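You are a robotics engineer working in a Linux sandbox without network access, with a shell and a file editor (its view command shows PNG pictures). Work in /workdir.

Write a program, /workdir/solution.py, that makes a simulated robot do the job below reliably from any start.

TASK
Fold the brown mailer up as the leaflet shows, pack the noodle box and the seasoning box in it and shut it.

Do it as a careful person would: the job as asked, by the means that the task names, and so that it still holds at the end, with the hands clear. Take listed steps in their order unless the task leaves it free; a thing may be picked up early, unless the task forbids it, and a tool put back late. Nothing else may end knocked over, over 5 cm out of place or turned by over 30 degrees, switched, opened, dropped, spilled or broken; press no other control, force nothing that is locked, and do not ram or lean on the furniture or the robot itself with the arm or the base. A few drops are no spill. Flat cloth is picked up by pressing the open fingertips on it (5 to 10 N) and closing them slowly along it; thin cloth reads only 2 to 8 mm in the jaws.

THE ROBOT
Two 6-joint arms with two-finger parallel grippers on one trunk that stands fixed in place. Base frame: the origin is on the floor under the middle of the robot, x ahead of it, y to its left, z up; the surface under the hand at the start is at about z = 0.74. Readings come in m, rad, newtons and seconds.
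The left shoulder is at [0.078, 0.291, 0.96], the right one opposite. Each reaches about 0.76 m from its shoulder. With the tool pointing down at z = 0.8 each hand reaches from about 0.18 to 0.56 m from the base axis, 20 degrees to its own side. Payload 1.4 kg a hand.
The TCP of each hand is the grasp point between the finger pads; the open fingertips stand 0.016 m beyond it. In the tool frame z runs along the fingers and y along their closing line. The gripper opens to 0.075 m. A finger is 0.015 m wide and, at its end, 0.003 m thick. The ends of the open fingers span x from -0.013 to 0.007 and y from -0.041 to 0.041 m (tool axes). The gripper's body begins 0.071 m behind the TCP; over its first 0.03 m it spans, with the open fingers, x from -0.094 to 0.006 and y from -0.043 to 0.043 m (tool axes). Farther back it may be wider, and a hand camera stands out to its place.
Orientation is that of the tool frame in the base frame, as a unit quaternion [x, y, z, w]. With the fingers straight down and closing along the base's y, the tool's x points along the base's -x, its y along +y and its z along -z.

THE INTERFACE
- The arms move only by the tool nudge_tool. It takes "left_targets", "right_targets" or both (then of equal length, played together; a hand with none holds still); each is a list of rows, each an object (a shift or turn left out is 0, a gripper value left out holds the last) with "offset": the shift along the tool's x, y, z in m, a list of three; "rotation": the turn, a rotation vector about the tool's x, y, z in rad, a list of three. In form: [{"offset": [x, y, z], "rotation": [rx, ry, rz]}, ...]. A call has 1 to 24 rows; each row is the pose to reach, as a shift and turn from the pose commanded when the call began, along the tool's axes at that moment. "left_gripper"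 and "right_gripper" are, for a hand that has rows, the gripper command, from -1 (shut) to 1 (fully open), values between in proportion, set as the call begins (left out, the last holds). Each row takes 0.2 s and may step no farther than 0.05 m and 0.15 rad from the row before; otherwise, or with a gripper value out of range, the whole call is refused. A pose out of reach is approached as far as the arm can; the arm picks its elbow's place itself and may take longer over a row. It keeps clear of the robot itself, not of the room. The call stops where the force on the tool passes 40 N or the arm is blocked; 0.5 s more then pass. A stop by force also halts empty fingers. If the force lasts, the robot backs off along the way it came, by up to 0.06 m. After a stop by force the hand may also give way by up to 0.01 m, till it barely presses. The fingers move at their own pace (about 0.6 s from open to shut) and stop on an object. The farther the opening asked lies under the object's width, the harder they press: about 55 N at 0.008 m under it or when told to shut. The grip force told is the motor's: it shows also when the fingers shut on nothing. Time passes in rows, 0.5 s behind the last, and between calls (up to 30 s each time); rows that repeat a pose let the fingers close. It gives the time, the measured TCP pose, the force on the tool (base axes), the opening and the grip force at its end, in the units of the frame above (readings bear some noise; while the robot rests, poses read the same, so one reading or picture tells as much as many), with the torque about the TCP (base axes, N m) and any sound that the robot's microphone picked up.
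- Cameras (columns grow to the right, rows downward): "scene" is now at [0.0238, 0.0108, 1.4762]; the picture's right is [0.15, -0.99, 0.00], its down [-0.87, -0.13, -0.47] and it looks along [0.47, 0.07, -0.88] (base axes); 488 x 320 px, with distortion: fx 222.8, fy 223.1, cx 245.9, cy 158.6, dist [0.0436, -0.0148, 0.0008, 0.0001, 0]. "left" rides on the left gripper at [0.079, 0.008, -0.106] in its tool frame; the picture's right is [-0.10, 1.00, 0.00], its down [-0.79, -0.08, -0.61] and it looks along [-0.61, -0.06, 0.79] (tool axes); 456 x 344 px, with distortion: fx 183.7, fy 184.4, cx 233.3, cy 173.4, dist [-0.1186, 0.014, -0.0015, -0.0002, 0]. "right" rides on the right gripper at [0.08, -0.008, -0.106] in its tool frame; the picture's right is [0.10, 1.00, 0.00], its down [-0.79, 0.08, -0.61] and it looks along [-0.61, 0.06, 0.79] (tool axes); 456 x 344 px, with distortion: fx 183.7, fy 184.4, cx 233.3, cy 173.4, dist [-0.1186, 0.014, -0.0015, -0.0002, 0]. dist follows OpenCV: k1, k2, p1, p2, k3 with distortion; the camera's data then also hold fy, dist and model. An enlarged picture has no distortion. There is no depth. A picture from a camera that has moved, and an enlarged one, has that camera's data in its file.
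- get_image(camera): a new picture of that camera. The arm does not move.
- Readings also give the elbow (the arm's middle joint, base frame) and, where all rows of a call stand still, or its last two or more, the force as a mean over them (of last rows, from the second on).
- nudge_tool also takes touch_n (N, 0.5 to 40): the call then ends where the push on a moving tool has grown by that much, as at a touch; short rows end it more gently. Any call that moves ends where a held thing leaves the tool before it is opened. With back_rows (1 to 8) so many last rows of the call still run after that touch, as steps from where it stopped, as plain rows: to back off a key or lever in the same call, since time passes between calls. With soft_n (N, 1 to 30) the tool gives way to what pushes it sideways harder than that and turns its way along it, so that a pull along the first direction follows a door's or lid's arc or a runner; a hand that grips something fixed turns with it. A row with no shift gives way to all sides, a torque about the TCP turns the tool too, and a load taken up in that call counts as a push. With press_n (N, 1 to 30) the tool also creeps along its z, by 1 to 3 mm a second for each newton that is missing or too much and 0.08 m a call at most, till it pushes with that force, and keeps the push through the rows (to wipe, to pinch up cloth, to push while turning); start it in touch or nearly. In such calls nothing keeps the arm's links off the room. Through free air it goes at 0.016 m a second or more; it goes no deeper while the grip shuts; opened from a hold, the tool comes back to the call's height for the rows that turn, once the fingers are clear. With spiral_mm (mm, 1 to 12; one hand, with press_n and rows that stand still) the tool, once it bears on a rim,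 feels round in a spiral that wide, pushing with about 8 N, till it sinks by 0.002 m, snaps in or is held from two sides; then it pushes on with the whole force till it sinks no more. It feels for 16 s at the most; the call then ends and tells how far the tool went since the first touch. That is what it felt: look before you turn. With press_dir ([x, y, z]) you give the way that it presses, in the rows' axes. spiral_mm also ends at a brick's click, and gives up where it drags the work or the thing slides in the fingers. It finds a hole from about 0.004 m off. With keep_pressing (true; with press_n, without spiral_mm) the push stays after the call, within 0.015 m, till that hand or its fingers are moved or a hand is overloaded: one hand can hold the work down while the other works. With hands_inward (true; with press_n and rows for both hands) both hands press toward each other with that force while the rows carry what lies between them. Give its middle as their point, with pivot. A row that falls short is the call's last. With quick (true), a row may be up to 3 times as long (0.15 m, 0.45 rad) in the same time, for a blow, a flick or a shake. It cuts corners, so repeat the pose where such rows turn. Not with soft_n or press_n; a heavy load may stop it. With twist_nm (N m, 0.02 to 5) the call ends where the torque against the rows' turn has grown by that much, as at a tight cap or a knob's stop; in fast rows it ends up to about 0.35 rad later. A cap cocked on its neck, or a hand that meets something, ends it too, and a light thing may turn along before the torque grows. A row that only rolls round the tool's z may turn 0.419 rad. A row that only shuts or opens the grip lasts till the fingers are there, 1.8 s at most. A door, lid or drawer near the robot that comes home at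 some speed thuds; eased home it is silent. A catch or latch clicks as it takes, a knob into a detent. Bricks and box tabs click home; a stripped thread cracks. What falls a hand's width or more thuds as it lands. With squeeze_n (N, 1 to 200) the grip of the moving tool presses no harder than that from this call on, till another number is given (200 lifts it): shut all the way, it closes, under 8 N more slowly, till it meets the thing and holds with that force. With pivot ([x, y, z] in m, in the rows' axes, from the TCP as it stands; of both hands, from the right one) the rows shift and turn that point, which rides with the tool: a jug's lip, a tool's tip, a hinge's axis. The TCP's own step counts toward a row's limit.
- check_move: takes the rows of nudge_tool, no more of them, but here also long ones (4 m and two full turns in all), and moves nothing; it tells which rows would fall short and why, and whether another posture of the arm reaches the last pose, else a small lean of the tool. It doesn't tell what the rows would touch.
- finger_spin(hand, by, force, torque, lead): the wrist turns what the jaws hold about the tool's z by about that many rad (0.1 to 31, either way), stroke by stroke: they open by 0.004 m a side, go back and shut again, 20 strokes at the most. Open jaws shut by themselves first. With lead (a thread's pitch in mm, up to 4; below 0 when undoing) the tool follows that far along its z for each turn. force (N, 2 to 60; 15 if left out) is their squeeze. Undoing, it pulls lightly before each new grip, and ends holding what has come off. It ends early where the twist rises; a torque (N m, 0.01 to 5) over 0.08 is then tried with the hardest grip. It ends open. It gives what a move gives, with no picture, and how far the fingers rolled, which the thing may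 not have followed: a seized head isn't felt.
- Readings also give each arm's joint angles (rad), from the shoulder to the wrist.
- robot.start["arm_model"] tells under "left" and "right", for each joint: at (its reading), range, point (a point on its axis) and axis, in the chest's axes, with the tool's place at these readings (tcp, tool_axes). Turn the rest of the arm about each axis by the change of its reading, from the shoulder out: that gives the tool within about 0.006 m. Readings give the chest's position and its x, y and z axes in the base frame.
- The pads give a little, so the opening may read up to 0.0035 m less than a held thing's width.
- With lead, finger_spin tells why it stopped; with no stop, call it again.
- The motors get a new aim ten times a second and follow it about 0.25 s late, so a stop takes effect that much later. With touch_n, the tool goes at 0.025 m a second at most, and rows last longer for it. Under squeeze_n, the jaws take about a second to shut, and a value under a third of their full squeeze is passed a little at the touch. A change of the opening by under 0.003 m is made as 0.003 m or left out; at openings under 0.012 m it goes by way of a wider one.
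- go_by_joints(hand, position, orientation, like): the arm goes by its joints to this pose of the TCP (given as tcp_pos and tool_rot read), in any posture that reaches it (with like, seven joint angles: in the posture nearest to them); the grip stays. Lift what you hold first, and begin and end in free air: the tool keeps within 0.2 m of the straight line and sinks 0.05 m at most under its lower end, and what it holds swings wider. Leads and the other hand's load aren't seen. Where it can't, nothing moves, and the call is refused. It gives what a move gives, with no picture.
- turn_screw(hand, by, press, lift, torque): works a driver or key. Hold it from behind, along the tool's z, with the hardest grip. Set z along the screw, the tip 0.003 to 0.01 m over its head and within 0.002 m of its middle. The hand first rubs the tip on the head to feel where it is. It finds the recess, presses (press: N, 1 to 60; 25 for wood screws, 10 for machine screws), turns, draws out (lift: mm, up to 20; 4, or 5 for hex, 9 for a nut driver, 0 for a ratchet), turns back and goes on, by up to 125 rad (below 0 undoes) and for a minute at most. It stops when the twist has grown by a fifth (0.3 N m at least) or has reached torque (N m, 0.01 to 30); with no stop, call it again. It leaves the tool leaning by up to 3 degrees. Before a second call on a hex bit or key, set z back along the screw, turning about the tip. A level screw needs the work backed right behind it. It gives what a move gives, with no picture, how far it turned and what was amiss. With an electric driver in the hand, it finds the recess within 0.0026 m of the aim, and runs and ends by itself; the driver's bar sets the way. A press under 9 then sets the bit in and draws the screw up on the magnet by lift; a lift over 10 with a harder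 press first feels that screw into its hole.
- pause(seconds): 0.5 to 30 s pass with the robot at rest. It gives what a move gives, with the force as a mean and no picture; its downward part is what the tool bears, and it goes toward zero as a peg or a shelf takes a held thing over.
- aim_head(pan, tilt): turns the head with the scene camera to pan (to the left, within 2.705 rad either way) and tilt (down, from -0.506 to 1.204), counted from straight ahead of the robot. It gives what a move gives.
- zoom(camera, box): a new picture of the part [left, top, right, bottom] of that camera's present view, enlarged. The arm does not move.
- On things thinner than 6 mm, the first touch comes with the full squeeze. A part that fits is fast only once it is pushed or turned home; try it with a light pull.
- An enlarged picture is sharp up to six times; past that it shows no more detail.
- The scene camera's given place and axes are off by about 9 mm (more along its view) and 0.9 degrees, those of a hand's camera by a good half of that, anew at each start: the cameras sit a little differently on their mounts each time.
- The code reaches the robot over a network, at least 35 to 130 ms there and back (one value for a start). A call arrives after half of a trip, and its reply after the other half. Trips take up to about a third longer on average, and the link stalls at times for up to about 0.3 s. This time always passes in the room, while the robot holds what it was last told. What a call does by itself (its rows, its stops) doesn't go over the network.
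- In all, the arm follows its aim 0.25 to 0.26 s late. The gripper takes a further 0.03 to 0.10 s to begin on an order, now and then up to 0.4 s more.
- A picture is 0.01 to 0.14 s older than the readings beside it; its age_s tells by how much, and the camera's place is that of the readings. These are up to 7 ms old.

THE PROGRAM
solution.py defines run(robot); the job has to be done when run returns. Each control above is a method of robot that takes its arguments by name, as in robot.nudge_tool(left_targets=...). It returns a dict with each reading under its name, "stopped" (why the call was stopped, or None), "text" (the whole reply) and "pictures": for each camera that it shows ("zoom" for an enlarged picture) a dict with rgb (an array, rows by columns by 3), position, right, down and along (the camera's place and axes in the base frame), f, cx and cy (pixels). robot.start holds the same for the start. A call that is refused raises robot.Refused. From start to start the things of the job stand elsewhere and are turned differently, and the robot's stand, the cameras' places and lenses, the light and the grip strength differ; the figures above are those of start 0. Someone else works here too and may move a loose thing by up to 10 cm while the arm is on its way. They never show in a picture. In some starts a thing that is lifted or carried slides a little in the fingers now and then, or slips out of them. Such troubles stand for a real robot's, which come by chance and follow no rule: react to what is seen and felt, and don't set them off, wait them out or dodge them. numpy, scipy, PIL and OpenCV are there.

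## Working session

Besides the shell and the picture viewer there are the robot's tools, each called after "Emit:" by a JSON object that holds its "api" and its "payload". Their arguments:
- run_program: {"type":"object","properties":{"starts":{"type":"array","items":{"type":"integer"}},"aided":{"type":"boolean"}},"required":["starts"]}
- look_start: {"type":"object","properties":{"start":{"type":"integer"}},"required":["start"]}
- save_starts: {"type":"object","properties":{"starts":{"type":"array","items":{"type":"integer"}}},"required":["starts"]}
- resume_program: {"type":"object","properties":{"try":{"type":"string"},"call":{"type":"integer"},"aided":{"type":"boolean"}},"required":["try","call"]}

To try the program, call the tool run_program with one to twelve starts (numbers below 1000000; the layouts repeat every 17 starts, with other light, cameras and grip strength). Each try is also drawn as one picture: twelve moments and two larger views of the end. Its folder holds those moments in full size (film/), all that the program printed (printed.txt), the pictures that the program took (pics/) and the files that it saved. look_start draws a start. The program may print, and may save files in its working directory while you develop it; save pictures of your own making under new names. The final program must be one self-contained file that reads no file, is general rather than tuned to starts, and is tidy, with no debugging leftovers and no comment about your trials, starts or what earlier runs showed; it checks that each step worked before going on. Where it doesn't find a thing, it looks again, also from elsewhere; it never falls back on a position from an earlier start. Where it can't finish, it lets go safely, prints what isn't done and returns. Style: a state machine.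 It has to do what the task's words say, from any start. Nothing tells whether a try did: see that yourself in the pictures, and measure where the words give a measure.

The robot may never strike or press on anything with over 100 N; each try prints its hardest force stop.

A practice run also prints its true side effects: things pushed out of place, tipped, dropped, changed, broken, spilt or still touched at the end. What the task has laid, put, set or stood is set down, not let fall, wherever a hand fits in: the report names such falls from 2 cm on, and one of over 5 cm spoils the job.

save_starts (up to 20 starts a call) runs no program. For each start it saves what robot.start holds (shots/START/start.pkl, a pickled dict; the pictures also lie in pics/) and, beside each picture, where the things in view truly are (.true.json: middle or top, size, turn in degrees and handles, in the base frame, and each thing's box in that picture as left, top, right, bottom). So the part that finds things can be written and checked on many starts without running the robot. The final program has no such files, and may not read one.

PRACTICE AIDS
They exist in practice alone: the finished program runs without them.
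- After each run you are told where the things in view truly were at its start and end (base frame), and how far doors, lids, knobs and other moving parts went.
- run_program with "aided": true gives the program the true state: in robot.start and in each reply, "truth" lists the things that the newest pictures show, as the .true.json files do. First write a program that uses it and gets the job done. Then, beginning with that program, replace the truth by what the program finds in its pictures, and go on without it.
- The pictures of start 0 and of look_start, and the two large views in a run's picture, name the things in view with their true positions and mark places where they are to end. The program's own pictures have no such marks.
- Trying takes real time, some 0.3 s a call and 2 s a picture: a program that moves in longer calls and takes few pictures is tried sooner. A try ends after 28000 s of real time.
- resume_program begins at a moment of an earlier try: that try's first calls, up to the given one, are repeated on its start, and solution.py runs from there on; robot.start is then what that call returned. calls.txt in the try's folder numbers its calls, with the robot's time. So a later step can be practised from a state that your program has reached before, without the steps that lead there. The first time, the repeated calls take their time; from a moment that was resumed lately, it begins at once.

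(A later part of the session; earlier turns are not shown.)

```bash
cd /workdir && cat src/a_geom.py src/b_arm.py
```

```text
"""Folds a roll-end mailer, packs the noodle box and the seasoning box in it and shuts it.

Lengths are in mm, hinge angles in degrees, poses 4 x 4 matrices. A hand's pose is that of the
point between the ends of its fingers. The mailer's frame lies on the table under the middle of
its base, with x along the base, y toward the lid and z up.
"""
import re

import cv2
import numpy as np
from scipy.ndimage import map_coordinates
from scipy.optimize import least_squares
from scipy.spatial import ConvexHull
from scipy.spatial.transform import Rotation

# ---------------------------------------------------------------- geometry

EX, EY, EZ = np.eye(3)
TABLE = 740.0


def vec(*values):
    return np.array(values, float)


def unit(v):
    v = np.asarray(v, float)
    return v / np.linalg.norm(v, axis=-1, keepdims=True)


def sin(degrees):
    return np.sin(np.radians(degrees))


def cos(degrees):
    return np.cos(np.radians(degrees))


def wrap(degrees):
    return (degrees + 180) % 360 - 180


def rotation(w):
    """Matrix of the rotation vector w (rad)."""
    return cv2.Rodrigues(np.asarray(w, float))[0]


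def rotation_vector(R):
    return Rotation.from_matrix(R[:3, :3]).as_rotvec()


def pose(p=(0, 0, 0), R=None):
    T = np.eye(4)
    T[:3, 3] = p
    if R is not None:
        T[:3, :3] = R
    return T


def shift(x=0.0, y=0.0, z=0.0):
    return pose((x, y, z))


def turn(axis, degrees, about=(0, 0, 0)):
    R = rotation(unit(axis) * np.radians(degrees))
    return pose(about - R @ np.asarray(about, float), R)


def placed(x, y, yaw):
    """A frame that lies on the table."""
    return shift(x, y, TABLE) @ turn(EZ, yaw)


def yaw_of(T):
    return np.degrees(np.arctan2(T[1, 0], T[0, 0]))


def inverse(T):
    return pose(-T[:3, :3].T @ T[:3, 3], T[:3, :3].T)


def apply(T, points):
    return np.asarray(points, float) @ T[:3, :3].T + T[:3, 3]


def twist(x):
    return pose(x[:3], rotation(x[3:]))


def untwist(T):
    return np.r_[T[:3, 3], rotation_vector(T)]


def between(A, B, t):
    w = rotation_vector(A[:3, :3].T @ B[:3, :3])
    return pose(A[:3, 3] + t * (B[:3, 3] - A[:3, 3]), A[:3, :3] @ rotation(w * t))


def apart(A, B):
    """Distance (mm) and angle (degrees) between two poses."""
    x = untwist(inverse(A) @ B)
    return np.linalg.norm(x[:3]), np.degrees(np.linalg.norm(x[3:]))


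def hand(at, pointing, camera):
    """Pose of a hand with its fingers along `pointing` and its camera on the side `camera`."""
    z = unit(pointing)
    x = unit(camera - z * np.dot(camera, z))
    return pose(at, np.column_stack([x, np.cross(z, x), z]))


class Trouble(Exception):
    """A step has not gone as it should."""


class OutOfReach(Trouble):
    """An arm has not got as far as it was told."""


# ---------------------------------------------------------------- arms

JOINT_LOW = vec(-2.58, -1.535, 0.035, -1.535, 0.035, -2.059)
JOINT_HIGH = vec(3.01, 2.059, 3.054, 1.535, 3.106, 2.059)
JOINT_STIFFNESS = vec(270, 330, 230, 19, 17.5, 14)
JOINT_FLEX = vec(0.0006, 0.0006, 0.0006, 0.009, 0.009, 0.009)
JOINT_FRICTION = vec(0.7, 2.2, 1.6, 0.18, 0.14, 0.14)
UPPER_ARM, FOREARM, WRIST_LINK = 264.0, vec(245, 0, 60), 74.0
WRIST_TO_TIP = vec(44, 0, 182.3)
TIP_TO_TCP = shift(z=-16)
FINGERS_DOWN = np.diag([-1.0, 1.0, -1.0])
FULL_WIDTH = 75.0
CALL_ROWS = 24
WORK_CENTRE = shift(370, 0, 780)


def about_x(a):
    c, s = np.cos(a), np.sin(a)
    return np.array([[1, 0, 0], [0, c, -s], [0, s, c]])


def about_y(a):
    c, s = np.cos(a), np.sin(a)
    return np.array([[c, 0, s], [0, 1, 0], [-s, 0, c]])


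def about_z(a):
    c, s = np.cos(a), np.sin(a)
    return np.array([[c, -s, 0], [s, c, 0], [0, 0, 1]])


class Arm:
    """Kinematics of one arm, as its motors read and as it truly stands.

    `errors` holds the offsets of the six joints, of the arm's base and of the hand's camera.
    """

    def __init__(self, name):
        self.name = name
        self.side = 1.0 if name == "left" else -1.0
        self.base = vec(60, 300 * self.side, 960)
        self.errors = np.zeros(18)
        self.joints = self.posture = self.aimed = self.force = self.width = None
        self.mount = self.ends = self.taken_at = None
        self.load = []
        self.adrift = False

    def links(self, q):
        """Frames of the upper arm, the forearm, the wrist link and the hand."""
        s = self.side
        swing = about_z(-s * q[0])
        upper = pose(self.base + 20 * swing[:, 0], swing @ about_y(q[1]))
        fore = pose(apply(upper, UPPER_ARM * EZ), swing @ about_y(q[1] + q[2] - np.pi / 2))
        wrist = pose(apply(fore, FOREARM), swing @ about_y(q[1] + q[2] + q[3] - np.pi))
        R = wrist[:3, :3] @ about_x(s * (q[4] - np.pi / 2)) @ about_z(s * q[5]) @ FINGERS_DOWN
        return upper, fore, wrist, pose(apply(wrist, -WRIST_LINK * EZ) + R @ WRIST_TO_TIP, R)

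    def forward(self, q):
        return self.links(q)[3]

    def backward(self, T):
        """Joint angles for a pose, and by how much the arm could stretch further (mm)."""
        s, R = self.side, T[:3, :3]
        w = T[:3, 3] - R @ WRIST_TO_TIP - self.base
        azimuth = np.arctan2(w[1], w[0])
        M = about_z(-azimuth) @ R @ FINGERS_DOWN
        pitch = np.arctan2(M[0, 2], M[2, 2])
        lean = np.arcsin(np.clip(-M[1, 2], -1, 1))
        roll = np.arctan2(M[1, 0], M[1, 1])
        x = np.hypot(w[0], w[1]) - 20 + WRIST_LINK * np.sin(pitch)
        z = w[2] + WRIST_LINK * np.cos(pitch)
        a, b, d = UPPER_ARM, np.hypot(FOREARM[0], FOREARM[2]), np.hypot(x, z)
        bend = np.arccos(np.clip((d * d - a * a - b * b) / (2 * a * b), -1, 1))
        q1 = np.arctan2(x, z) - np.arctan2(b * np.sin(bend), a + b * np.cos(bend))
        q2 = bend + np.arctan2(FOREARM[2], FOREARM[0])
        q3 = (pitch - q1 - q2) % (2 * np.pi) - np.pi
        return vec(-s * azimuth, q1, q2, q3, s * lean + np.pi / 2, s * roll), a + b - d

    def base_error(self, errors=None):
        errors = self.errors if errors is None else errors
        return WORK_CENTRE @ twist(errors[6:12]) @ inverse(WORK_CENTRE)

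    def true_pose(self, q, errors=None):
        errors = self.errors if errors is None else errors
        return self.base_error(errors) @ self.forward(q + errors[:6])

    def camera_pose(self, q, errors=None):
        errors = self.errors if errors is None else errors
        return self.true_pose(q, errors) @ self.mount @ twist(errors[12:])

    def solve(self, T):
        """Joint readings at which the hand truly has the pose T, and their margin (rad)."""
        q, spare = self.backward(inverse(self.base_error()) @ T)
        q = q - self.errors[:6]
        return q, min((q - JOINT_LOW).min(), (JOINT_HIGH - q).min(), spare / 200)

    def margin(self, poses):
        return min(self.solve(T)[1] for T in poses)

    def bridge(self, start, goal):
        """Rows of joint angles on the straight line after `start`, as few as the limit on a row allows."""
        count = 1
        while True:
            rows = list(np.linspace(start, goal, count + 1))
            poses = [self.forward(q) for q in rows]
            worst = (np.array([apart(A, B) for A, B in zip(poses, poses[1:])]) / (44, 8)).max()
            if worst <= 1:
                return rows[1:]
            count = max(count + 1, int(count * worst))

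    def levers(self, q):
        """The torque (N m) on each joint for each newton at the fingers' end."""
        here = self.true_pose(q)[:3, 3]
        return np.array([self.true_pose(q + d)[:3, 3] - here for d in 1e-3 * np.eye(6)])

    def pushing(self, T, force):
        """The pose to command so that the soft arm stands at T while it pushes with this force (N)."""
        q = self.solve(T)[0]
        return self.true_pose(q + self.levers(q) @ force * (1 / JOINT_STIFFNESS + JOINT_FLEX))

    @property
    def push(self):
        """The force with which the fingers' end pushes, as told by how far the joints give."""
        torques = JOINT_STIFFNESS * (self.aimed - self.joints) / JOINT_FRICTION
        return np.linalg.lstsq(self.levers(self.joints) / JOINT_FRICTION[:, None], torques, rcond=None)[0]

    @property
    def pose(self):
        return self.true_pose(self.joints - JOINT_FLEX * JOINT_STIFFNESS * (self.aimed - self.joints))

    @property
    def aim(self):
        return self.true_pose(self.aimed)


def evened(tracks):
    """The same lists, the shorter ones filled up with their last entry."""
    count = max(len(rows) for rows in tracks.values())
    return {arm: (list(rows) + [rows[-1]] * count)[:count] for arm, rows in tracks.items()}


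class Rig:
    """The robot's controls, in true poses."""

    def __init__(self, robot):
        self.robot = robot
        self.left, self.right = self.arms = Arm("left"), Arm("right")
        self.clicks = 0
        self.read(robot.start)
        self.settle(self.arms)

    def settle(self, arms):
        """After a stop, as at the start, these arms are told to be about where they are."""
        for arm in arms:
            arm.aimed, arm.adrift = arm.joints, True

    def anchor(self, arm):
        """Names the arm's aim outright, so that later steps count from a known command again."""
        T = arm.forward(arm.aimed) @ TIP_TO_TCP
        log("anchor", arm.name, np.degrees(arm.aimed - arm.joints))
        self.read(self.robot.go_by_joints(hand=arm.name, position=(T[:3, 3] / 1000).tolist(), like=arm.posture,
                                          orientation=Rotation.from_matrix(T[:3, :3]).as_quat().tolist()))
        log("      ", arm.name, np.degrees(arm.aimed - arm.joints), self.robot.last["text"][-200:].split("\n")[-1])
        arm.adrift = False

    def other(self, arm):
        return self.right if arm is self.left else self.left

    def read(self, reply):
        for arm in self.arms:
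            R = Rotation.from_quat(reply[arm.name + "_tool_rot"]).as_matrix()
            tcp = pose(1000 * np.asarray(reply[arm.name + "_tcp_pos"]), R)
            arm.joints = arm.backward(tcp @ inverse(TIP_TO_TCP))[0]
            arm.posture = [float(angle) for angle in reply[arm.name + "_joint angles"]]
            arm.force = np.asarray(reply[arm.name + "_contact_force"], float)
            arm.width = 1000 * reply[arm.name + "_gripper_width"]
        self.clicks += "".join(re.findall(r"heard:.*", reply["text"])).count("click")
        return reply

    def play(self, tracks, widths=None, **options):
        """Runs rows of joint angles ({arm: rows}) to their end.

        A stop lets both arms go slack. They are taken on again if only card has sprung from the fingers,
        and once if a hand that holds still has been jolted.
        """
        tracks, jolts = evened(tracks), 0
        still = [arm.name for arm in self.arms if arm not in tracks]
        while any(tracks.values()):
            call = dict(options)
            for arm, rows in tracks.items():
                origin = inverse(arm.forward(arm.aimed) @ TIP_TO_TCP)
                steps = [untwist(origin @ arm.forward(q) @ TIP_TO_TCP) for q in rows[:CALL_ROWS]]
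                call[arm.name + "_targets"] = [
                    {"offset": (x[:3] / 1000).tolist(), "rotation": x[3:].tolist()} for x in steps]
                if widths and arm in widths:
                    call[arm.name + "_gripper"] = float(np.clip(2 * widths[arm] / FULL_WIDTH - 1, -1, 1))
            reply = self.read(self.robot.nudge_tool(**call))
            stop = re.search(r"row (\d+) \((\w+) hand\).*(left the tool|passed its limit)", reply["stopped"] or "")
            jolted = bool(stop) and stop[3] == "passed its limit"
            jolts += jolted
            if stop and not any(arm.load for arm in self.arms) and (not jolted or stop[2] in still and jolts == 1):
                rest = {arm: tracks.get(arm, [arm.aimed] * CALL_ROWS)[int(stop[1]) - 1:] for arm in self.arms}
                self.settle(self.arms)
                back = evened({arm: arm.bridge(arm.aimed, rows[0]) for arm, rows in rest.items()})
                tracks = evened({arm: back[arm] + rows[1:] * (arm in tracks) for arm, rows in rest.items()})
            elif reply["stopped"]:
                self.settle(self.arms)
                raise Trouble("a move was cut short: " + reply["stopped"])
            elif "short by" in reply["text"]:
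                log("short", [(arm.name, np.degrees(arm.joints), np.degrees([arm.aimed] + rows[:CALL_ROWS]).round().tolist()) for arm, rows in tracks.items()])
                self.settle(tracks)
                raise OutOfReach("an arm falls short of its way")
            else:
                for arm, rows in tracks.items():
                    arm.aimed, tracks[arm] = rows[:CALL_ROWS][-1], rows[CALL_ROWS:]

    def rows(self, ways, step=40.0, swing=7.5):
        """Joint rows along straight lines through the poses in {arm: poses}, played together."""
        count = max(len(way) for way in ways.values())
        ways = {arm: [arm.aim] + way for arm, way in evened(ways).items()}
        tracks = {arm: [] for arm in ways}
        for i in range(count):
            gaps = np.array([apart(way[i], way[i + 1]) for way in ways.values()])
            n = max(1, int(np.ceil((gaps / (step, swing)).max())))
            for arm, way in ways.items():
                for k in range(1, n + 1):
                    q, margin = arm.solve(between(way[i], way[i + 1], k / n))
                    if margin < 0:
                        raise Trouble("a pose lies out of the %s arm's reach" % arm.name)
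                    tracks[arm].append(q)
        return tracks

    def move(self, ways, widths=None, step=40.0, swing=7.5, rest=0, **options):
        tracks = self.rows(ways, step, swing)
        self.play({arm: rows + rows[-1:] * rest for arm, rows in tracks.items()}, widths, **options)

    def steer(self, arm, way, lead=(0, 0, 0), **options):
        """Goes through (pose, force) pairs and makes up for what the soft arm falls short of the last.

        `lead` is added to the commands; it is returned as it has grown.
        """
        lead = vec(*lead)
        self.move({arm: [pose(lead) @ arm.pushing(T, force) for T, force in way]}, rest=1, **options)
        for _ in range(2):
            miss = way[-1][0][:3, 3] - arm.pose[:3, 3]
            if np.linalg.norm(miss) < 2 or np.linalg.norm(arm.push) > 16:
                break
            lead += 0.8 * miss.clip(-8, 8)
            self.move({arm: [pose(lead) @ arm.pushing(*way[-1])]}, rest=1)
        return lead

    def sweep(self, arm, way, width=None, rest=0):
        """Goes through these joint angles on straight lines of the joints."""
        rows = [q for a, b in zip([arm.aimed] + way, way) for q in arm.bridge(a, b)]
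        self.play({arm: rows + rows[-1:] * rest}, None if width is None else {arm: width})

    def grip(self, widths, rows=3, **options):
        self.play({arm: [arm.aimed] * rows for arm in widths}, widths, **options)
```

```bash
cd /workdir && cat src/c_model.py src/d_body.py
```

```text
# ---------------------------------------------------------------- the mailer

CARD = 3.0
WALL_Y, SIDE_X, EAR_X, WING_X = 59.0, 98.0, 95.0, 87.3
TOP_X, INNER_X, LID_Y, FLAP_Y, FLAP_END = 161.4, 168.2, 122.0, 237.0, 293.6


class Panel:
    """A flat part of the blank: its outline and the crease by which it hangs on its parent."""

    def __init__(self, parent, pivot, outward, outline, holes=()):
        self.parent = parent
        self.pivot = vec(*pivot, CARD / 2)
        self.outward = vec(*outward, 0)
        self.axis = np.cross(self.outward, EZ)
        outline = np.array(outline, float)
        if cv2.contourArea(outline.astype(np.float32), True) < 0:
            outline = outline[::-1]
        self.outline = outline
        hull = cv2.convexHull(outline.astype(np.float32))[:, 0].astype(float)
        along = unit(np.roll(hull, -1, 0) - hull)
        self.sides = np.column_stack([along[:, 1], -along[:, 0]])
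        self.limits = (self.sides * hull).sum(1)
        self.points, self.normals = self.sample(outline)
        self.holes = [self.sample(np.array(hole, float)) for hole in holes]

    @staticmethod
    def sample(outline, spacing=5.0):
        """Points along the straight edges of an outline, with their outward normals."""
        points, normals = [], []
        for a, b in zip(outline, np.roll(outline, -1, 0)):
            length = np.linalg.norm(b - a)
            if length > 9:
                t = (b - a) / length
                for u in np.linspace(2.5, length - 2.5, max(2, int(length / spacing))):
                    points.append((*(a + t * u), CARD / 2))
                    normals.append((t[1], -t[0], 0))
        return np.array(points), np.array(normals)

    def outside(self, points):
        """How far points of the blank's plane lie outside the panel (below 0: inside)."""
        return (points[..., :2] @ self.sides.T - self.limits).max(-1)


def mirrored(half):
    return half + [(-x, y) for x, y in half[::-1]]


def make_panels():
    panels = {
        "base": Panel(None, (0, 0), (0, 1), mirrored([(SIDE_X, -WALL_Y), (SIDE_X, WALL_Y)])),
        "front": Panel("base", (0, -WALL_Y), (0, -1), mirrored(
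            [(5, -112.5), (9.5, -117), (10.4, -121), (EAR_X, -121), (EAR_X, -WALL_Y)])),
        "back": Panel("base", (0, WALL_Y), (0, 1), mirrored([(EAR_X, WALL_Y), (EAR_X, LID_Y)])),
        "lid": Panel("back", (0, LID_Y), (0, 1), mirrored([(WING_X, LID_Y), (WING_X, FLAP_Y)])),
        "flap": Panel("lid", (0, FLAP_Y), (0, 1), mirrored(
            [(82.3, FLAP_Y), (82.4, 271.3), (78.4, 284.4), (69.8, 291.2), (60, FLAP_END)])),
    }
    ear = [(EAR_X, 62.2), (145.2, 62.2), (149.3, 66.2), (149.3, 103.7), (124.8, 117.4), (EAR_X, 119.7)]
    inner = [(INNER_X, 55.9), (228, 52.8), (228, 40.5), (231, 39), (231, 23.5), (228, 22)]
    sided = {
        "front ear": ("front", EAR_X, [(x, -y) for x, y in ear]),
        "back ear": ("back", EAR_X, ear),
        "outer": ("base", SIDE_X, [(SIDE_X, -59.7), (TOP_X, -59.7), (TOP_X, 59.7), (SIDE_X, 59.7)]),
        "top": ("outer", TOP_X, [(TOP_X, -56.2), (INNER_X, -55.9), (INNER_X, 55.9), (TOP_X, 56.2)]),
        "inner": ("top", INNER_X, inner + [(x, -y) for x, y in inner[::-1]]),
        "wing": ("lid", WING_X, [(WING_X, 124.5), (102, 129), (115, 138), (128.5, 153.5), (140.7, 173.6),
                                 (140.9, 210.5), (WING_X, 229.9)]),
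    }
    for s in (1, -1):
        for name, (parent, x, outline) in sided.items():
            parent = (parent, s) if parent in sided else parent
            panels[name, s] = Panel(parent, (s * x, 0), (s, 0), [(s * x, y) for x, y in outline])
    return panels


PANELS = make_panels()
NAMES = list(PANELS)
HINGES = NAMES[1:]


def cut_edges(name):
    """Which points on a panel's outline lie on a cut edge, not on a crease."""
    points, cut = PANELS[name].points, True
    for hinge in HINGES:
        if name in (hinge, PANELS[hinge].parent):
            cut &= abs((points - PANELS[hinge].pivot) @ PANELS[hinge].outward) > 1
    return cut


CUT = np.concatenate([cut_edges(name) for name in NAMES])


def hangs_on(name, hinge):
    return name is not None and (name == hinge or hangs_on(PANELS[name].parent, hinge))


class Mailer:
    """Where the mailer lies and how far each crease is folded."""

    def __init__(self, frame, angles=None):
        self.frame = frame
        self.angles = dict(angles or dict.fromkeys(HINGES, 0.0))

    def changed(self, angles=None, frame=None):
        return Mailer(self.frame if frame is None else frame, {**self.angles, **(angles or {})})

    def frames(self):
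        """For each panel, the pose that takes points of the flat blank to where they are."""
        frames = {"base": self.frame}
        for name in HINGES:
            panel = PANELS[name]
            frames[name] = frames[panel.parent] @ turn(panel.axis, self.angles[name], panel.pivot)
        return frames

    def corners(self):
        frames = self.frames()
        return np.vstack([apply(frames[n], np.insert(p.outline, 2, CARD / 2, 1)) for n, p in PANELS.items()])


def cast(frames, eye, points):
    """For rays from the eye through points: the first panel hit (-1: none) and how far along."""
    nearest, hit = np.full(len(points), np.inf), np.full(len(points), -1)
    for i, (name, panel) in enumerate(PANELS.items()):
        back = inverse(frames[name])
        origin = apply(back, eye)
        rays = apply(back, points) - origin
        t = (CARD / 2 - origin[2]) / np.where(abs(rays[:, 2]) < 1e-6, 1e-6, rays[:, 2])
        closer = (t > 0) & (t < nearest) & (panel.outside(origin + rays * t[:, None]) < 0.3)
        nearest[closer], hit[closer] = t[closer], i
    return hit, nearest


# ---------------------------------------------------------------- the robot's shape

class Solid:
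    """A convex body, with points on its skin."""

    def __init__(self, corners):
        self.corners = np.array(corners, float)
        hull = ConvexHull(self.corners)
        self.planes = np.unique(hull.equations.round(3), axis=0)
        self.centre = (self.corners.min(0) + self.corners.max(0)) / 2
        self.radius = np.linalg.norm(self.corners - self.centre, axis=1).max()
        shares = np.array([(i, j, 3 - i - j) for i in range(4) for j in range(4 - i)]) / 3
        skin = (shares @ self.corners[hull.simplices]).reshape(-1, 3)
        self.skin = np.unique(skin.round(1), axis=0)

    def distance(self, T, points):
        """A lower bound of the distance of points from the body at the pose T."""
        local = (points - T[:3, 3]) @ T[:3, :3]
        far = np.linalg.norm(local - self.centre, axis=1) - self.radius
        near = far < 40
        if near.any():
            far[near] = (local[near] @ self.planes[:, :3].T + self.planes[:, 3]).max(1)
        return far.min()


def block(xs, ys, zs):
    return [(x, y, z) for x in xs for y in ys for z in zs]


def drum(a, b, radius):
    a, b = vec(*a), vec(*b)
    ring = np.linalg.svd((b - a)[None])[2][1:]
    return [end + radius * vec(cos(t), sin(t)) @ ring for end in (a, b) for t in np.arange(22.5, 360, 45)]


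def finger(s):
    end, waist = block((-9, 6), (0, 3 * s), (0,)), block((-33, 6), (0, 6 * s), (-25,))
    return Solid(end + waist), Solid(waist + block((-94, 6), (0, 27 * s), (-83,)))


FINGERS = {s: finger(s) for s in (1, -1)}
CAMERA_PART = Solid(block((63, 97), (-22, 22), (-139, -105)) + block((0,), (-8, 8), (-125, -100)))
HAND_PARTS = [Solid(block((-94, 6), (-48, 48), (-117, -83))), Solid(drum((-44, 0, -117), (-44, 0, -205), 32)),
              CAMERA_PART]
WRIST_PARTS = [Solid(block((20, 85), (-32, 32), (-106, -20))), Solid(drum((0, -38, 0), (0, 38, 0), 36))]
FOREARM_PART = Solid(drum((0, 0, 45), (245, 0, 60), 44))
UPPER_PART = Solid(drum((0, 0, 0), (0, 0, 290), 52))


def hand_solids(T, width):
    fingers = [(part, T @ shift(y=s * width / 2)) for s in FINGERS for part in FINGERS[s]]
    return fingers + [(part, T) for part in HAND_PARTS]


def arm_solids(arm, q, width):
    """The arm's parts and their poses: the fingers first, the upper arm last."""
    upper, fore, wrist, tip = (arm.base_error() @ T for T in arm.links(q + arm.errors[:6]))
    return (hand_solids(tip, width) + [(part, tip) for part in arm.load] + [(part, wrist) for part in WRIST_PARTS]
            + [(FOREARM_PART, fore), (UPPER_PART, upper)])


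TRUNK = [Solid(block((-200, 155), (-420, 420), (865, 895))), Solid(drum((-20, 0, 890), (-20, 0, 1500), 60))]
LEAFLET_SLOPE = 0.35


def card_points(panel, spacing=9.0):
    low, high = panel.outline.min(0), panel.outline.max(0)
    inside = np.array([(x, y) for x in np.arange(low[0] + 4, high[0], spacing)
                       for y in np.arange(low[1] + 4, high[1], spacing)])
    flat = np.vstack([inside[panel.outside(inside) < 0], panel.outline, panel.points[:, :2]])
    return np.insert(flat, 2, CARD / 2, 1)


CARD_POINTS = {name: card_points(panel) for name, panel in PANELS.items()}


def mailer_points(mailer, but=()):
    frames = mailer.frames()
    return np.vstack([apply(frames[n], CARD_POINTS[n]) for n in NAMES if n not in but])


class Room:
    """What an arm has to keep clear of: the table, the leaflet, the trunk and loose points."""

    def __init__(self, points, far_limit, other_solids=()):
        self.far_limit = far_limit
        self.points = np.vstack([np.zeros((1, 3))] + list(points))
        self.other = list(other_solids)
        self.other_skin = np.vstack([np.zeros((1, 3))] + [apply(T, solid.skin) for solid, T in self.other])

    def gap(self, solids):
        """The least distance between an arm's solids and the room; the robot's own parts count as nearer."""
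        skin, poses = np.vstack([apply(T, solid.skin) for solid, T in solids]), dict(solids)
        folded = UPPER_PART.distance(poses[UPPER_PART], apply(poses[CAMERA_PART], CAMERA_PART.skin))
        heights = skin[:, 2] - TABLE
        gaps = [heights.min(), self.far_limit - (skin[:, 0] - LEAFLET_SLOPE * heights).max(), 2 * (folded - 25)]
        gaps += [solid.distance(T, self.points) for solid, T in solids]
        gaps += [solid.distance(T, self.other_skin) - 5 for solid, T in solids]
        gaps += [solid.distance(T, skin) - 5 for solid, T in self.other]
        free = np.vstack([apply(T, solid.corners) for solid, T in solids if solid is not UPPER_PART])
        return min(gaps + [part.distance(np.eye(4), free) for part in TRUNK])


def plan_way(arm, start, goal, width, room, keep=18.0):
    """Joint angles to pass on a free way from start to goal, or None."""
    def gap(q):
        return room.gap(arm_solids(arm, q, width))

    def reach(a, b):
        return float(abs(b - a) @ (500, 550, 450, 280, 200, 110))

    ends = [(q, gap(q)) for q in (start, goal)]

    def free(a, b):
        t = 0.0
        while t < 1:
            q = a + (b - a) * t
            spare = gap(q) - min([keep] + [g - 2 + 0.12 * reach(q, end) for end, g in ends])
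            if spare < 0:
                return False
            t += max(15, 1.5 * spare) / max(reach(a, b), 1)
        return True

    def first_usable(candidates, fallback):
        usable = (q.clip(JOINT_LOW + 0.1, JOINT_HIGH - 0.1) for q in candidates)
        return next((q for q in usable if arm.margin([arm.true_pose(q)]) > 0.08), fallback)

    def lifted(q, by):
        T = arm.true_pose(q)
        inward = (arm.base - T[:3, 3]) * (1, 1, 0)
        return first_usable((arm.solve(pose(by + share * inward) @ T)[0] for share in (0.0, 0.15, 0.3)), q)

    def drawn_back(q, by):
        return first_usable([arm.solve(arm.true_pose(q) @ shift(z=-by))[0]] if by else [], q)

    def ways():
        yield []
        for back, inward in ((0, 0), (60, 0), (0, 110)):
            for height in (50, 110, 190, 270):
                first, last = drawn_back(start, back), drawn_back(goal, back)
                a, b = (lifted(q, vec(-inward, 0, height)) for q in (first, last))
                yield from ([first, a], [b, last], [first, a, b, last])
        chance = np.random.default_rng(0)
        for k in range(150):
            a, b = (lifted(q, chance.uniform((-90, -130, 0), (50, 130, 220))) for q in (start, goal))
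            yield [a, first_usable([(a + b) / 2 + chance.normal(0, 0.35, 6)], a), b] if k % 2 else [a, b]

    for way in ways():
        stops = [start, *way, goal]
        stops = [q for q, after in zip(stops, stops[1:]) if q is not after] + [goal]
        if all(free(a, b) for a, b in zip(stops, stops[1:])):
            return stops[1:]
    return plan_way(arm, start, goal, width, room, 5.0) if keep > 5 else None
```

```bash
cd /workdir && cat src/e_vision.py src/f_calib.py src/g_survey.py; for n in 987 1240 1839 1841 1973 1974 1986; do sed -n ${n}p solution.py; done; awk 'length>120' solution.py | wc -l
```

```text
# ---------------------------------------------------------------- pictures

def reported_pose(data):
    return pose(1000 * np.asarray(data["position"]),
                Rotation.from_matrix(np.column_stack([data[k] for k in ("right", "down", "along")])).as_matrix())


class Picture:
    """A picture, the true pose of its camera and the pixels that the robot itself covers."""

    def __init__(self, data, eye, solids=()):
        self.rgb, self.eye = np.asarray(data["rgb"]), eye
        self.focus = vec(data["f"], data.get("fy", data["f"]))
        self.centre = vec(data["cx"], data["cy"])
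        self.lens = np.asarray(data.get("dist", np.zeros(5)), float)
        self.size = vec(*self.rgb.shape[1::-1])
        self.colour = np.log(cv2.GaussianBlur(self.rgb.astype(np.float32), (0, 0), 0.7) + 4)
        self.tint = self.colour[..., 0] - self.colour[..., 2]
        self.light = self.colour.mean(2)
        grain = cv2.GaussianBlur(abs(self.light - cv2.GaussianBlur(self.light, (0, 0), 1.2)), (0, 0), 1.3)
        self.flutes = grain / (0.018 + 2 * np.median(grain))
        self.covered = np.zeros(self.tint.shape, np.uint8)
        for solid, T in solids:
            local = apply(inverse(eye) @ T, solid.skin)
            local = local[np.linalg.norm(local, axis=1) < 2.3 * local[:, 2]]
            if len(local) > 2 and solid.distance(T, eye[None, :3, 3]) > 10:
                hull = cv2.convexHull(self.project(apply(eye, local))[0].round().astype(np.int32))
                cv2.fillConvexPoly(self.covered, hull, 1)

    def project(self, points):
        """Pixels of points, and which of them lie in the picture."""
        local = apply(inverse(self.eye), np.atleast_2d(points))
        x, y = (local[:, :2] / np.maximum(local[:, 2:], 1e-3)).clip(-2.1, 2.1).T
        k1, k2, p1, p2, k3 = self.lens
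        r = x * x + y * y
        g = 1 + r * (k1 + r * (k2 + r * k3))
        bent = np.column_stack([x * g + 2 * p1 * x * y + p2 * (r + 2 * x * x),
                                y * g + 2 * p2 * x * y + p1 * (r + 2 * y * y)])
        pixels = self.centre + self.focus * bent
        return pixels, (r < 4) & (local[:, 2] > 15) & ((pixels > 3) & (pixels < self.size - 4)).all(1)

    def rays(self, pixels):
        matrix = np.array([[self.focus[0], 0, self.centre[0]], [0, self.focus[1], self.centre[1]], [0, 0, 1]])
        flat = cv2.undistortPointsIter(np.asarray(pixels, float).reshape(-1, 1, 2), matrix, self.lens, None, None,
                                       (cv2.TERM_CRITERIA_COUNT, 20, 0))[:, 0]
        return unit(np.insert(flat, 2, 1, 1)) @ self.eye[:3, :3].T

    def on_level(self, pixels, height):
        rays = self.rays(pixels)
        return self.eye[:3, 3] + rays * ((height - self.eye[2, 3]) / rays[:, 2:])

    @staticmethod
    def values(layer, pixels):
        return map_coordinates(layer, [pixels[..., 1], pixels[..., 0]], order=1, mode="nearest")


class Edges:
    """The mailer's edges that a picture should show: its rim, and cut edges as dark lines before the card."""

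    def __init__(self, mailer, picture):
        frames, eye = mailer.frames(), picture.eye[:3, 3]
        owner = np.concatenate([np.full(len(p.points), i) for i, p in enumerate(PANELS.values())])
        points = np.vstack([apply(frames[n], p.points) for n, p in PANELS.items()])
        outward = np.vstack([p.normals @ frames[n][:3, :3].T for n, p in PANELS.items()])
        faces = np.array([frames[n][:3, 2] for n in NAMES])
        pixels, shown = picture.project(points)
        shown[shown] = picture.values(picture.covered, pixels[shown]) == 0
        owner, points, outward, cut = owner[shown], points[shown], outward[shown], CUT[shown]
        face, view = faces[owner], unit(points - eye)
        across = np.cross(np.cross(face, outward), view)
        steep = np.linalg.norm(across, axis=1) > 0.25
        across = unit(across + 1e-9) * np.where((across * outward).sum(1) < 0, -1, 1)[:, None]
        in_front = cast(frames, eye, points)[1] > 1 - 5 / np.linalg.norm(points - eye, axis=1)
        self.rim = np.all([cast(frames, eye, points + beyond * across)[0] < 0 for beyond in (1.2, 3.5)], axis=0)
        keep = steep & in_front & (self.rim | (cut & ((outward * view).sum(1) < -0.5)))
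        points = points + face * (self.rim * np.tanh(4 * (face * across).sum(1)))[:, None]
        self.owner, self.points, self.rim, across = owner[keep], points[keep], self.rim[keep], across[keep]
        self.pixels = picture.project(self.points)[0]
        along = picture.project(self.points + np.cross(across, view[keep]))[0] - self.pixels
        self.normals = unit(along[:, ::-1] * (1, -1) + 1e-9)
        slopes = np.stack([picture.project(self.points + axis)[0] - self.pixels for axis in np.eye(3)], 1)
        self.slopes = (slopes * self.normals[:, None]).sum(2)
        flip = np.where((self.slopes * across).sum(1) < 0, -1, 1)[:, None]
        self.normals, self.slopes = self.normals * flip, self.slopes * flip
        self.picture, self.frames = picture, frames

    def jacobian(self, hinges):
        """How far each edge moves outward (px) with the mailer's twist and with its hinges (rad)."""
        base = self.frames["base"]
        columns = [self.slopes @ base[:3, :3], np.cross(self.points - base[:3, 3], self.slopes) @ base[:3, :3]]
        for hinge in hinges:
            panel, T = PANELS[hinge], self.frames[hinge]
            moves = np.array([hangs_on(name, hinge) for name in NAMES])[self.owner]
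            lever = np.cross(self.points - apply(T, panel.pivot), self.slopes) @ (T[:3, :3] @ panel.axis)
            columns.append((lever * moves)[:, None])
        return np.hstack(columns)

    def search(self, reach):
        """The offset (px) of the picture's best edge within reach of each, and whether there is one."""
        span = np.ceil(reach.max(initial=1))
        steps = np.arange(-span - 2.5, span + 2.6, 0.5)
        pixels = self.pixels[:, None] + self.normals[:, None] * steps[:, None]
        tint, light = (self.picture.values(layer, pixels) for layer in (self.picture.tint, self.picture.light))
        tint, light = ((v[:, :-8] + v[:, 2:-6] - v[:, 6:-2] - v[:, 8:]) / 2 for v in (tint, light))
        steps = steps[4:-4]
        flutes = self.picture.values(self.picture.flutes, pixels[:, 4:-4])
        strength = np.where(self.rim[:, None], tint * (light < 0.3) / 0.22, flutes * (abs(tint) < 0.3))
        best = (strength * (1 - 0.4 * (steps / reach[:, None]) ** 2).clip(0) * (abs(steps) <= reach[:, None])).argmax(1)
        best = best.clip(1, len(steps) - 2)
        a, b, c = (strength[np.arange(len(best)), best + k] for k in (-1, 0, 1))
        offset = steps[best] + 0.25 * ((c - a) / np.maximum(2 * b - a - c, 1e-6)).clip(-2, 2)
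        return offset, (b > 1) & (np.minimum(a, c) > 0.4)


class Fit:
    """The mailer that agrees best with pictures, starting from a guess and its uncertainty.

    `spread` is that of the mailer's twist (mm, degrees), `loose` that of the hinges to be fitted.
    """

    def __init__(self, guess, pictures, spread, loose=None):
        loose = loose or {}
        hinges = list(loose)
        sigma = np.r_[spread[:3], np.radians(spread[3:]), np.radians([loose[h] for h in hinges])]
        x = np.zeros(len(sigma))
        for share in (2.5, 1.8, 1.2, 0.8, 0.5, 0.3, 0.15, 0.0, 0.0):
            mailer = self.moved(guess, hinges, x)
            rows, offsets, scales, weights, owners, rims, found = [], [], [], [], [], [], []
            for picture in pictures:
                edges = Edges(mailer, picture)
                J = edges.jacobian(hinges)
                grain = np.maximum(1.0, 0.9 * np.linalg.norm(edges.slopes, axis=1))
                reach = np.minimum(2.5 * grain + share * np.linalg.norm(J * sigma, axis=1), 60)
                offset, seen = edges.search(reach)
                for store, value in ((rows, J / grain[:, None]), (offsets, offset / grain), (found, seen),
                                     (scales, reach / grain / 4), (weights, np.where(edges.rim, 1, 0.6)),
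                                     (owners, edges.owner), (rims, edges.rim)):
                    store.append(value)
            J, offset, scale, weight, owner, rim, seen = map(
                np.concatenate, (rows, offsets, scales, weights, owners, rims, found))
            step = np.zeros(len(x))
            for k in range(6):
                miss = (offset - J @ step) / (scale * (2 if k < 2 else 1))
                w = seen * weight / (1 + miss ** 2) / (1 + 4 * scale ** 2)
                self.information = (J.T * w) @ J
                step = np.linalg.solve(self.information + np.diag(sigma ** -2), J.T @ (w * offset) - x / sigma ** 2)
            x = x + step
        self.mailer = self.moved(guess, hinges, x)
        agrees = seen & (abs(offset - J @ step) < 1.3)
        self.count = int((agrees & rim).sum())
        self.shown = int(rim.sum())
        self.share = self.count / max(self.shown, 1)
        self.score = np.where(agrees, np.where(rim, 1, 1.5), -0.5).sum()

    @staticmethod
    def moved(guess, hinges, x):
        angles = {h: guess.angles[h] + d for h, d in zip(hinges, np.degrees(x[6:]))}
        return guess.changed(angles, guess.frame @ twist(x[:6]))


# ---------------------------------------------------------------- calibration

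ARM_SPREAD = np.r_[np.radians([1.5, 1.5, 1.5, 4, 4, 4]), [8] * 3, np.radians([0.6] * 3), [5] * 3, np.radians([0.5] * 3)]
FINGER_ENDS = vec((3.6, 40, -2), (3.6, -40, -2))
HEAD_SPREAD = np.r_[[9] * 3, np.radians([0.9] * 3)]


class Sighting:
    """The flat blank as one picture shows it. `source` is an arm's joints or the head's pose."""

    def __init__(self, arm, source, picture, fit, session):
        self.arm, self.source, self.session = arm, source, session
        self.seen = inverse(fit.mailer.frame) @ picture.eye
        noise = np.linalg.inv(fit.information[:6, :6] + np.diag(np.r_[[1e-4] * 3, [1.0] * 3]))
        if arm:
            noise += np.diag(np.r_[[0.5] * 3, [0.002] * 3] ** 2)
        self.weight = np.linalg.cholesky(np.linalg.inv(noise)).T


def finger_ends(arm, pictures):
    """Directions (x/z, y/z) in which the hand's camera sees the ends of its open fingers."""
    lens = pictures[0]
    red = np.percentile([p.rgb[..., 0] for p in pictures], 60, axis=0).astype(np.float32)
    ends = []
    for pixel in lens.project(apply(lens.eye @ inverse(arm.mount), FINGER_ENDS))[0]:
        u, v = pixel.round().astype(int) - 24
        patch = cv2.resize(red[v:v + 48, u:u + 48], None, fx=4, fy=4, interpolation=cv2.INTER_CUBIC)
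        dark = patch < (np.percentile(patch, 3) + np.median(patch[:96])) / 2
        _, labels, stats, _ = cv2.connectedComponentsWithStats(dark.astype(np.uint8))
        rows, columns = np.nonzero(labels == 1 + stats[1:, cv2.CC_STAT_AREA].argmax())
        end = rows < rows.min() + 16
        ray = lens.rays(vec(u, v) + (vec(columns[end].mean(), rows[end].mean()) - 1.5) / 4)[0] @ lens.eye[:3, :3]
        ends.append(ray[:2] / ray[2])
    return np.array(ends)


def calibrate(arms, head_error, sightings, frames):
    """Fits the arms' errors, the head camera's error and the blank's places to the sightings."""
    spread = np.r_[ARM_SPREAD, ARM_SPREAD, HEAD_SPREAD]

    def misses(x):
        found = [x[:42] / spread]
        for arm, errors in zip(arms, (x[:18], x[18:36])):
            ends = apply(inverse(arm.mount @ twist(errors[12:])), FINGER_ENDS)
            if arm.ends is not None:
                found.append(np.arcsinh((ends[:, :2] / ends[:, 2:] - arm.ends).ravel() / 0.004) * 3)
        for s in sightings:
            if s.arm:
                eye = s.arm.camera_pose(s.source, x[:18] if s.arm is arms[0] else x[18:36])
            else:
                eye = s.source @ twist(x[36:42])
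            miss = s.weight @ untwist(s.seen @ inverse(eye) @ placed(*x[42 + 3 * s.session:][:3]))
            found.append(miss / (1 + miss @ miss / 100) ** 0.35)
        return np.concatenate(found)

    start = np.r_[arms[0].errors, arms[1].errors, head_error, np.ravel([(*T[:2, 3], yaw_of(T)) for T in frames])]
    x = least_squares(misses, start, x_scale=np.r_[spread, [5, 5, 1] * len(frames)], ftol=1e-4, max_nfev=25).x
    arms[0].errors, arms[1].errors = x[:18], x[18:36]
    return x[36:42], [placed(*v) for v in x[42:].reshape(-1, 3)]


# ---------------------------------------------------------------- finding things

class TopView:
    """A picture laid flat on the table's level: rows along x, columns along y."""

    PITCH = 5.0
    CORNER = vec(0, -900)

    def __init__(self, picture):
        rows, columns = np.mgrid[0:210, 0:360]
        self.x, self.y = self.CORNER[0] + self.PITCH * rows, self.CORNER[1] + self.PITCH * columns
        pixels, shown = picture.project(np.column_stack([self.x.ravel(), self.y.ravel(), np.full(rows.size, TABLE)]))
        pixels = pixels.reshape(*rows.shape, 2)
        self.shown = shown.reshape(rows.shape) & (picture.values(picture.covered, pixels) == 0)
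        colour = np.dstack([picture.values(picture.colour[..., k], pixels) for k in range(3)])
        middle = colour[self.shown & (abs(self.x - 500) < 140) & (abs(self.y) < 480)]
        tints = middle[:, 0] - middle[:, 2]
        self.table_colour = np.median(middle[abs(tints - np.percentile(tints, 30)) < 0.08], axis=0)
        self.colour = colour - self.table_colour
        self.tint = self.colour[..., 0] - self.colour[..., 2]

    def likely_places(self, mailer, yaws, eye, count=4):
        """Frames at which the outline of this mailer best matches the brown in the view."""
        brown = (((self.tint - 0.3) / 0.25).clip(-1, 1) * self.shown).astype(np.float32)
        half, found = 64, []
        padded = cv2.copyMakeBorder(brown, *[half] * 4, cv2.BORDER_CONSTANT, value=0)
        for yaw in yaws:
            shape = np.zeros((2 * half + 1,) * 2, np.uint8)
            centre = vec(400, 0, TABLE)
            for name, T in mailer.changed(frame=placed(400, 0, yaw)).frames().items():
                corners = apply(T, np.insert(PANELS[name].outline, 2, 0, 1))
                cast_down = eye + (corners - eye) * ((TABLE - eye[2]) / (corners[:, 2:] - eye[2]))
                cv2.fillPoly(shape, [((cast_down - centre)[:, 1::-1] / self.PITCH + half).round().astype(np.int32)], 1)
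            ring = cv2.dilate(shape, np.ones((11, 11), np.uint8)) - shape
            score = cv2.matchTemplate(padded, (shape / shape.sum() - ring / ring.sum()).astype(np.float32), cv2.TM_CCORR)
            score[(abs(self.x - 450) > 280) | (abs(self.y) > 450)] = -9
            best = np.unravel_index(score.argmax(), score.shape)
            found.append((score[best], self.x[best], self.y[best], yaw))
        places = []
        for _, x, y, yaw in sorted(found, reverse=True):
            if all(abs(wrap(yaw - other[2])) > 12 for other in places):
                places.append((x, y, yaw))
        return [placed(*p) for p in places[:count]]

    def table_bounds(self, mailer):
        """The table's near edge, its right and left ends, and the line at which the leaflet begins."""
        flat = apply(inverse(mailer.frame), np.dstack([self.x, self.y, np.full(self.x.shape, TABLE)]))
        blank = np.min([panel.outside(flat) for panel in PANELS.values()], axis=0) < 25
        known = self.shown & ~blank
        bare = self.colour.mean(2) - 2 * abs(self.tint)

        def brink(places, where, axis):
            """The first of these rows or columns at which the table falls away."""
            profile = np.ma.median(np.ma.masked_array(bare, ~where), axis=axis)[places]
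            drops = np.flatnonzero((profile[:-4] - profile[4:]).filled(0) > 0.22)
            return places[drops[0] + 2] if len(drops) else places[-1]

        middle = known & (abs(self.y) < 450)
        near = self.x[brink(np.arange(78, 32, -1), middle, 1), 0]
        band = known & (self.x > near + 30) & (self.x < near + 400)
        right, left = (self.y[0, brink(180 + s * np.arange(90, 150), band, 0)] for s in (-1, 1))
        printed = (self.tint > 0.3) & middle & (self.x > near + 380)
        printed = cv2.erode(printed.astype(np.uint8), np.ones((5, 5), np.uint8)) > 0
        return near, right, left, min(self.x[printed].min(initial=1100) - 55, near + 530)


BOX_SIZES = {"noodle box": vec(130, 54, 22), "seasoning box": vec(80, 48, 18)}


class Box:
    """One of the two boxes; its frame lies under its middle, with x along its length."""

    def __init__(self, name, frame):
        self.name, self.frame = name, frame

    @property
    def size(self):
        return BOX_SIZES[self.name]

    def points(self, counts=(9, 5, 2)):
        spans = [np.linspace(*ends, n) for ends, n in zip(((-0.5, 0.5), (-0.5, 0.5), (0, 1)), counts)]
        return apply(self.frame, np.array(block(*spans)) * self.size)


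def find_box(name, picture, white, level=TABLE, near=None):
    """The box as it lies on this level, known by its colour, or None. `white` is the table's colour."""
    red, green, blue = np.moveaxis(picture.colour - white, 2, 0)
    if name == "noodle box":
        mask = (blue - red > 0.45) & (blue - green > 0.15)
    else:
        mask = (green - red > 0.25) & (green - blue > 0.1)
    size = BOX_SIZES[name]
    contours = cv2.findContours(cv2.morphologyEx(mask.astype(np.uint8), cv2.MORPH_CLOSE, np.ones((3, 3), np.uint8)),
                                cv2.RETR_EXTERNAL, cv2.CHAIN_APPROX_NONE)[0]
    pixels = [c[:, 0].astype(float) for c in contours if len(c) >= 8]
    spots = [picture.on_level(p, level + size[2] / 2)[:, :2] for p in pixels]
    directions = np.array([(cos(a), sin(a)) for a in range(0, 360, 10)])
    best = 4.5, None
    for spot in spots:
        middle = (spot.min(0) + spot.max(0)) / 2
        if not (100 < middle[0] < 850 and abs(middle[1]) < 800) or (near is not None and np.linalg.norm(middle - near[:2]) > 160):
            continue
        parts = [i for i, other in enumerate(spots) if np.linalg.norm(other - middle, axis=1).max() < 0.75 * size[0]]
        if not parts:
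            continue
        (x, y), sides, yaw = cv2.minAreaRect(np.vstack([spots[i] for i in parts]).astype(np.float32))
        extent = (np.vstack([pixels[i] for i in parts]) @ directions.T).max(0) + 1.1
        scale = np.linalg.norm(picture.eye[:3, 3] - (x, y, level)) / picture.focus[0]

        def misses(v):
            corners = Box(name, shift(z=level - TABLE) @ placed(*v)).points((2, 2, 2))
            return scale * ((picture.project(corners)[0] @ directions.T).max(0) - extent)

        fit = least_squares(misses, (x, y, yaw + 90 * (sides[0] < sides[1])), loss="soft_l1", f_scale=2)
        miss = np.median(abs(fit.fun)) / max(1.0, 0.5 * scale)
        if miss < best[0]:
            best = miss, Box(name, shift(z=level - TABLE) @ placed(*fit.x))
    return best[1]

        if not (100 < middle[0] < 850 and abs(middle[1]) < 800) or (near is not None and np.linalg.norm(middle - near[:2]) > 160):
        self.head_error, self.places = calibrate(self.arms, self.head_error, self.sightings, self.places + [self.mailer.frame])
        for top, inner, depth, tilt, down in ((95, 15, 22, 45, 6), (95, 30, 28, 28, 5), (95, 46, 35, 10, 3), (95, 60, 42, 0, 1)):
            self.move({worker: [worker.pushing(T, -5 * outward - down * EZ)]}, {worker: width}, swing=5, rest=1, squeeze_n=25)
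            T, normal = self.bearing({hinge: angle, "lid": give(angle)}, hinge, (side * (WING_X + 32), 160), attitude(174, 69, 354, side))
            return pose((width / 2 + 1.5) * self.mailer.frame[:3, 1]) @ T, normal * np.interp(angle, (0, 30, 100, 125), (0, 3, 3, 0))
            self.move({worker: [at(120, 52)[0], at(100, 52)[0], at(75, 52)[0], at(75, 52)[0] @ shift(z=-50)]}, {worker: 52}, step=12)
13
```

```bash
cd /workdir && awk 'length>120 {print NR": "$0}' solution.py
```

```text
921:             score = cv2.matchTemplate(padded, (shape / shape.sum() - ring / ring.sum()).astype(np.float32), cv2.TM_CCORR)
987:         if not (100 < middle[0] < 850 and abs(middle[1]) < 800) or (near is not None and np.linalg.norm(middle - near[:2]) > 160):
1240:         self.head_error, self.places = calibrate(self.arms, self.head_error, self.sightings, self.places + [self.mailer.frame])
1705:                      and self.can_reach(arm, [way[0] @ grasp @ shift(z=-z) for z in (0, 55)], 26, self.room(arm, ["front"]))]
1800:         self.move({holder: [holder.pushing(frame @ grasp, -12 * EZ)], worker: [under(12, 114)[0]]}, step=6, swing=2, rest=1)
1839:         for top, inner, depth, tilt, down in ((95, 15, 22, 45, 6), (95, 30, 28, 28, 5), (95, 46, 35, 10, 3), (95, 60, 42, 0, 1)):
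1841:             self.move({worker: [worker.pushing(T, -5 * outward - down * EZ)]}, {worker: width}, swing=5, rest=1, squeeze_n=25)
1973:             T, normal = self.bearing({hinge: angle, "lid": give(angle)}, hinge, (side * (WING_X + 32), 160), attitude(174, 69, 354, side))
1974:             return pose((width / 2 + 1.5) * self.mailer.frame[:3, 1]) @ T, normal * np.interp(angle, (0, 30, 100, 125), (0, 3, 3, 0))
1986:             self.move({worker: [at(120, 52)[0], at(100, 52)[0], at(75, 52)[0], at(75, 52)[0] @ shift(z=-50)]}, {worker: 52}, step=12)
2067:         """A hand that closes across the lid's front edge, with its fingers' lowest corners at 0, and the way it opens."""
2073:         """An open hand with a fingertip on the tuck flap, the force that it takes and the opening that meets the lid."""
2198:     "lift the edges": State(Job.lift_edges, "fold the back wall", crease_guesses("flap", 40), crease_guesses("front", 40)),
```

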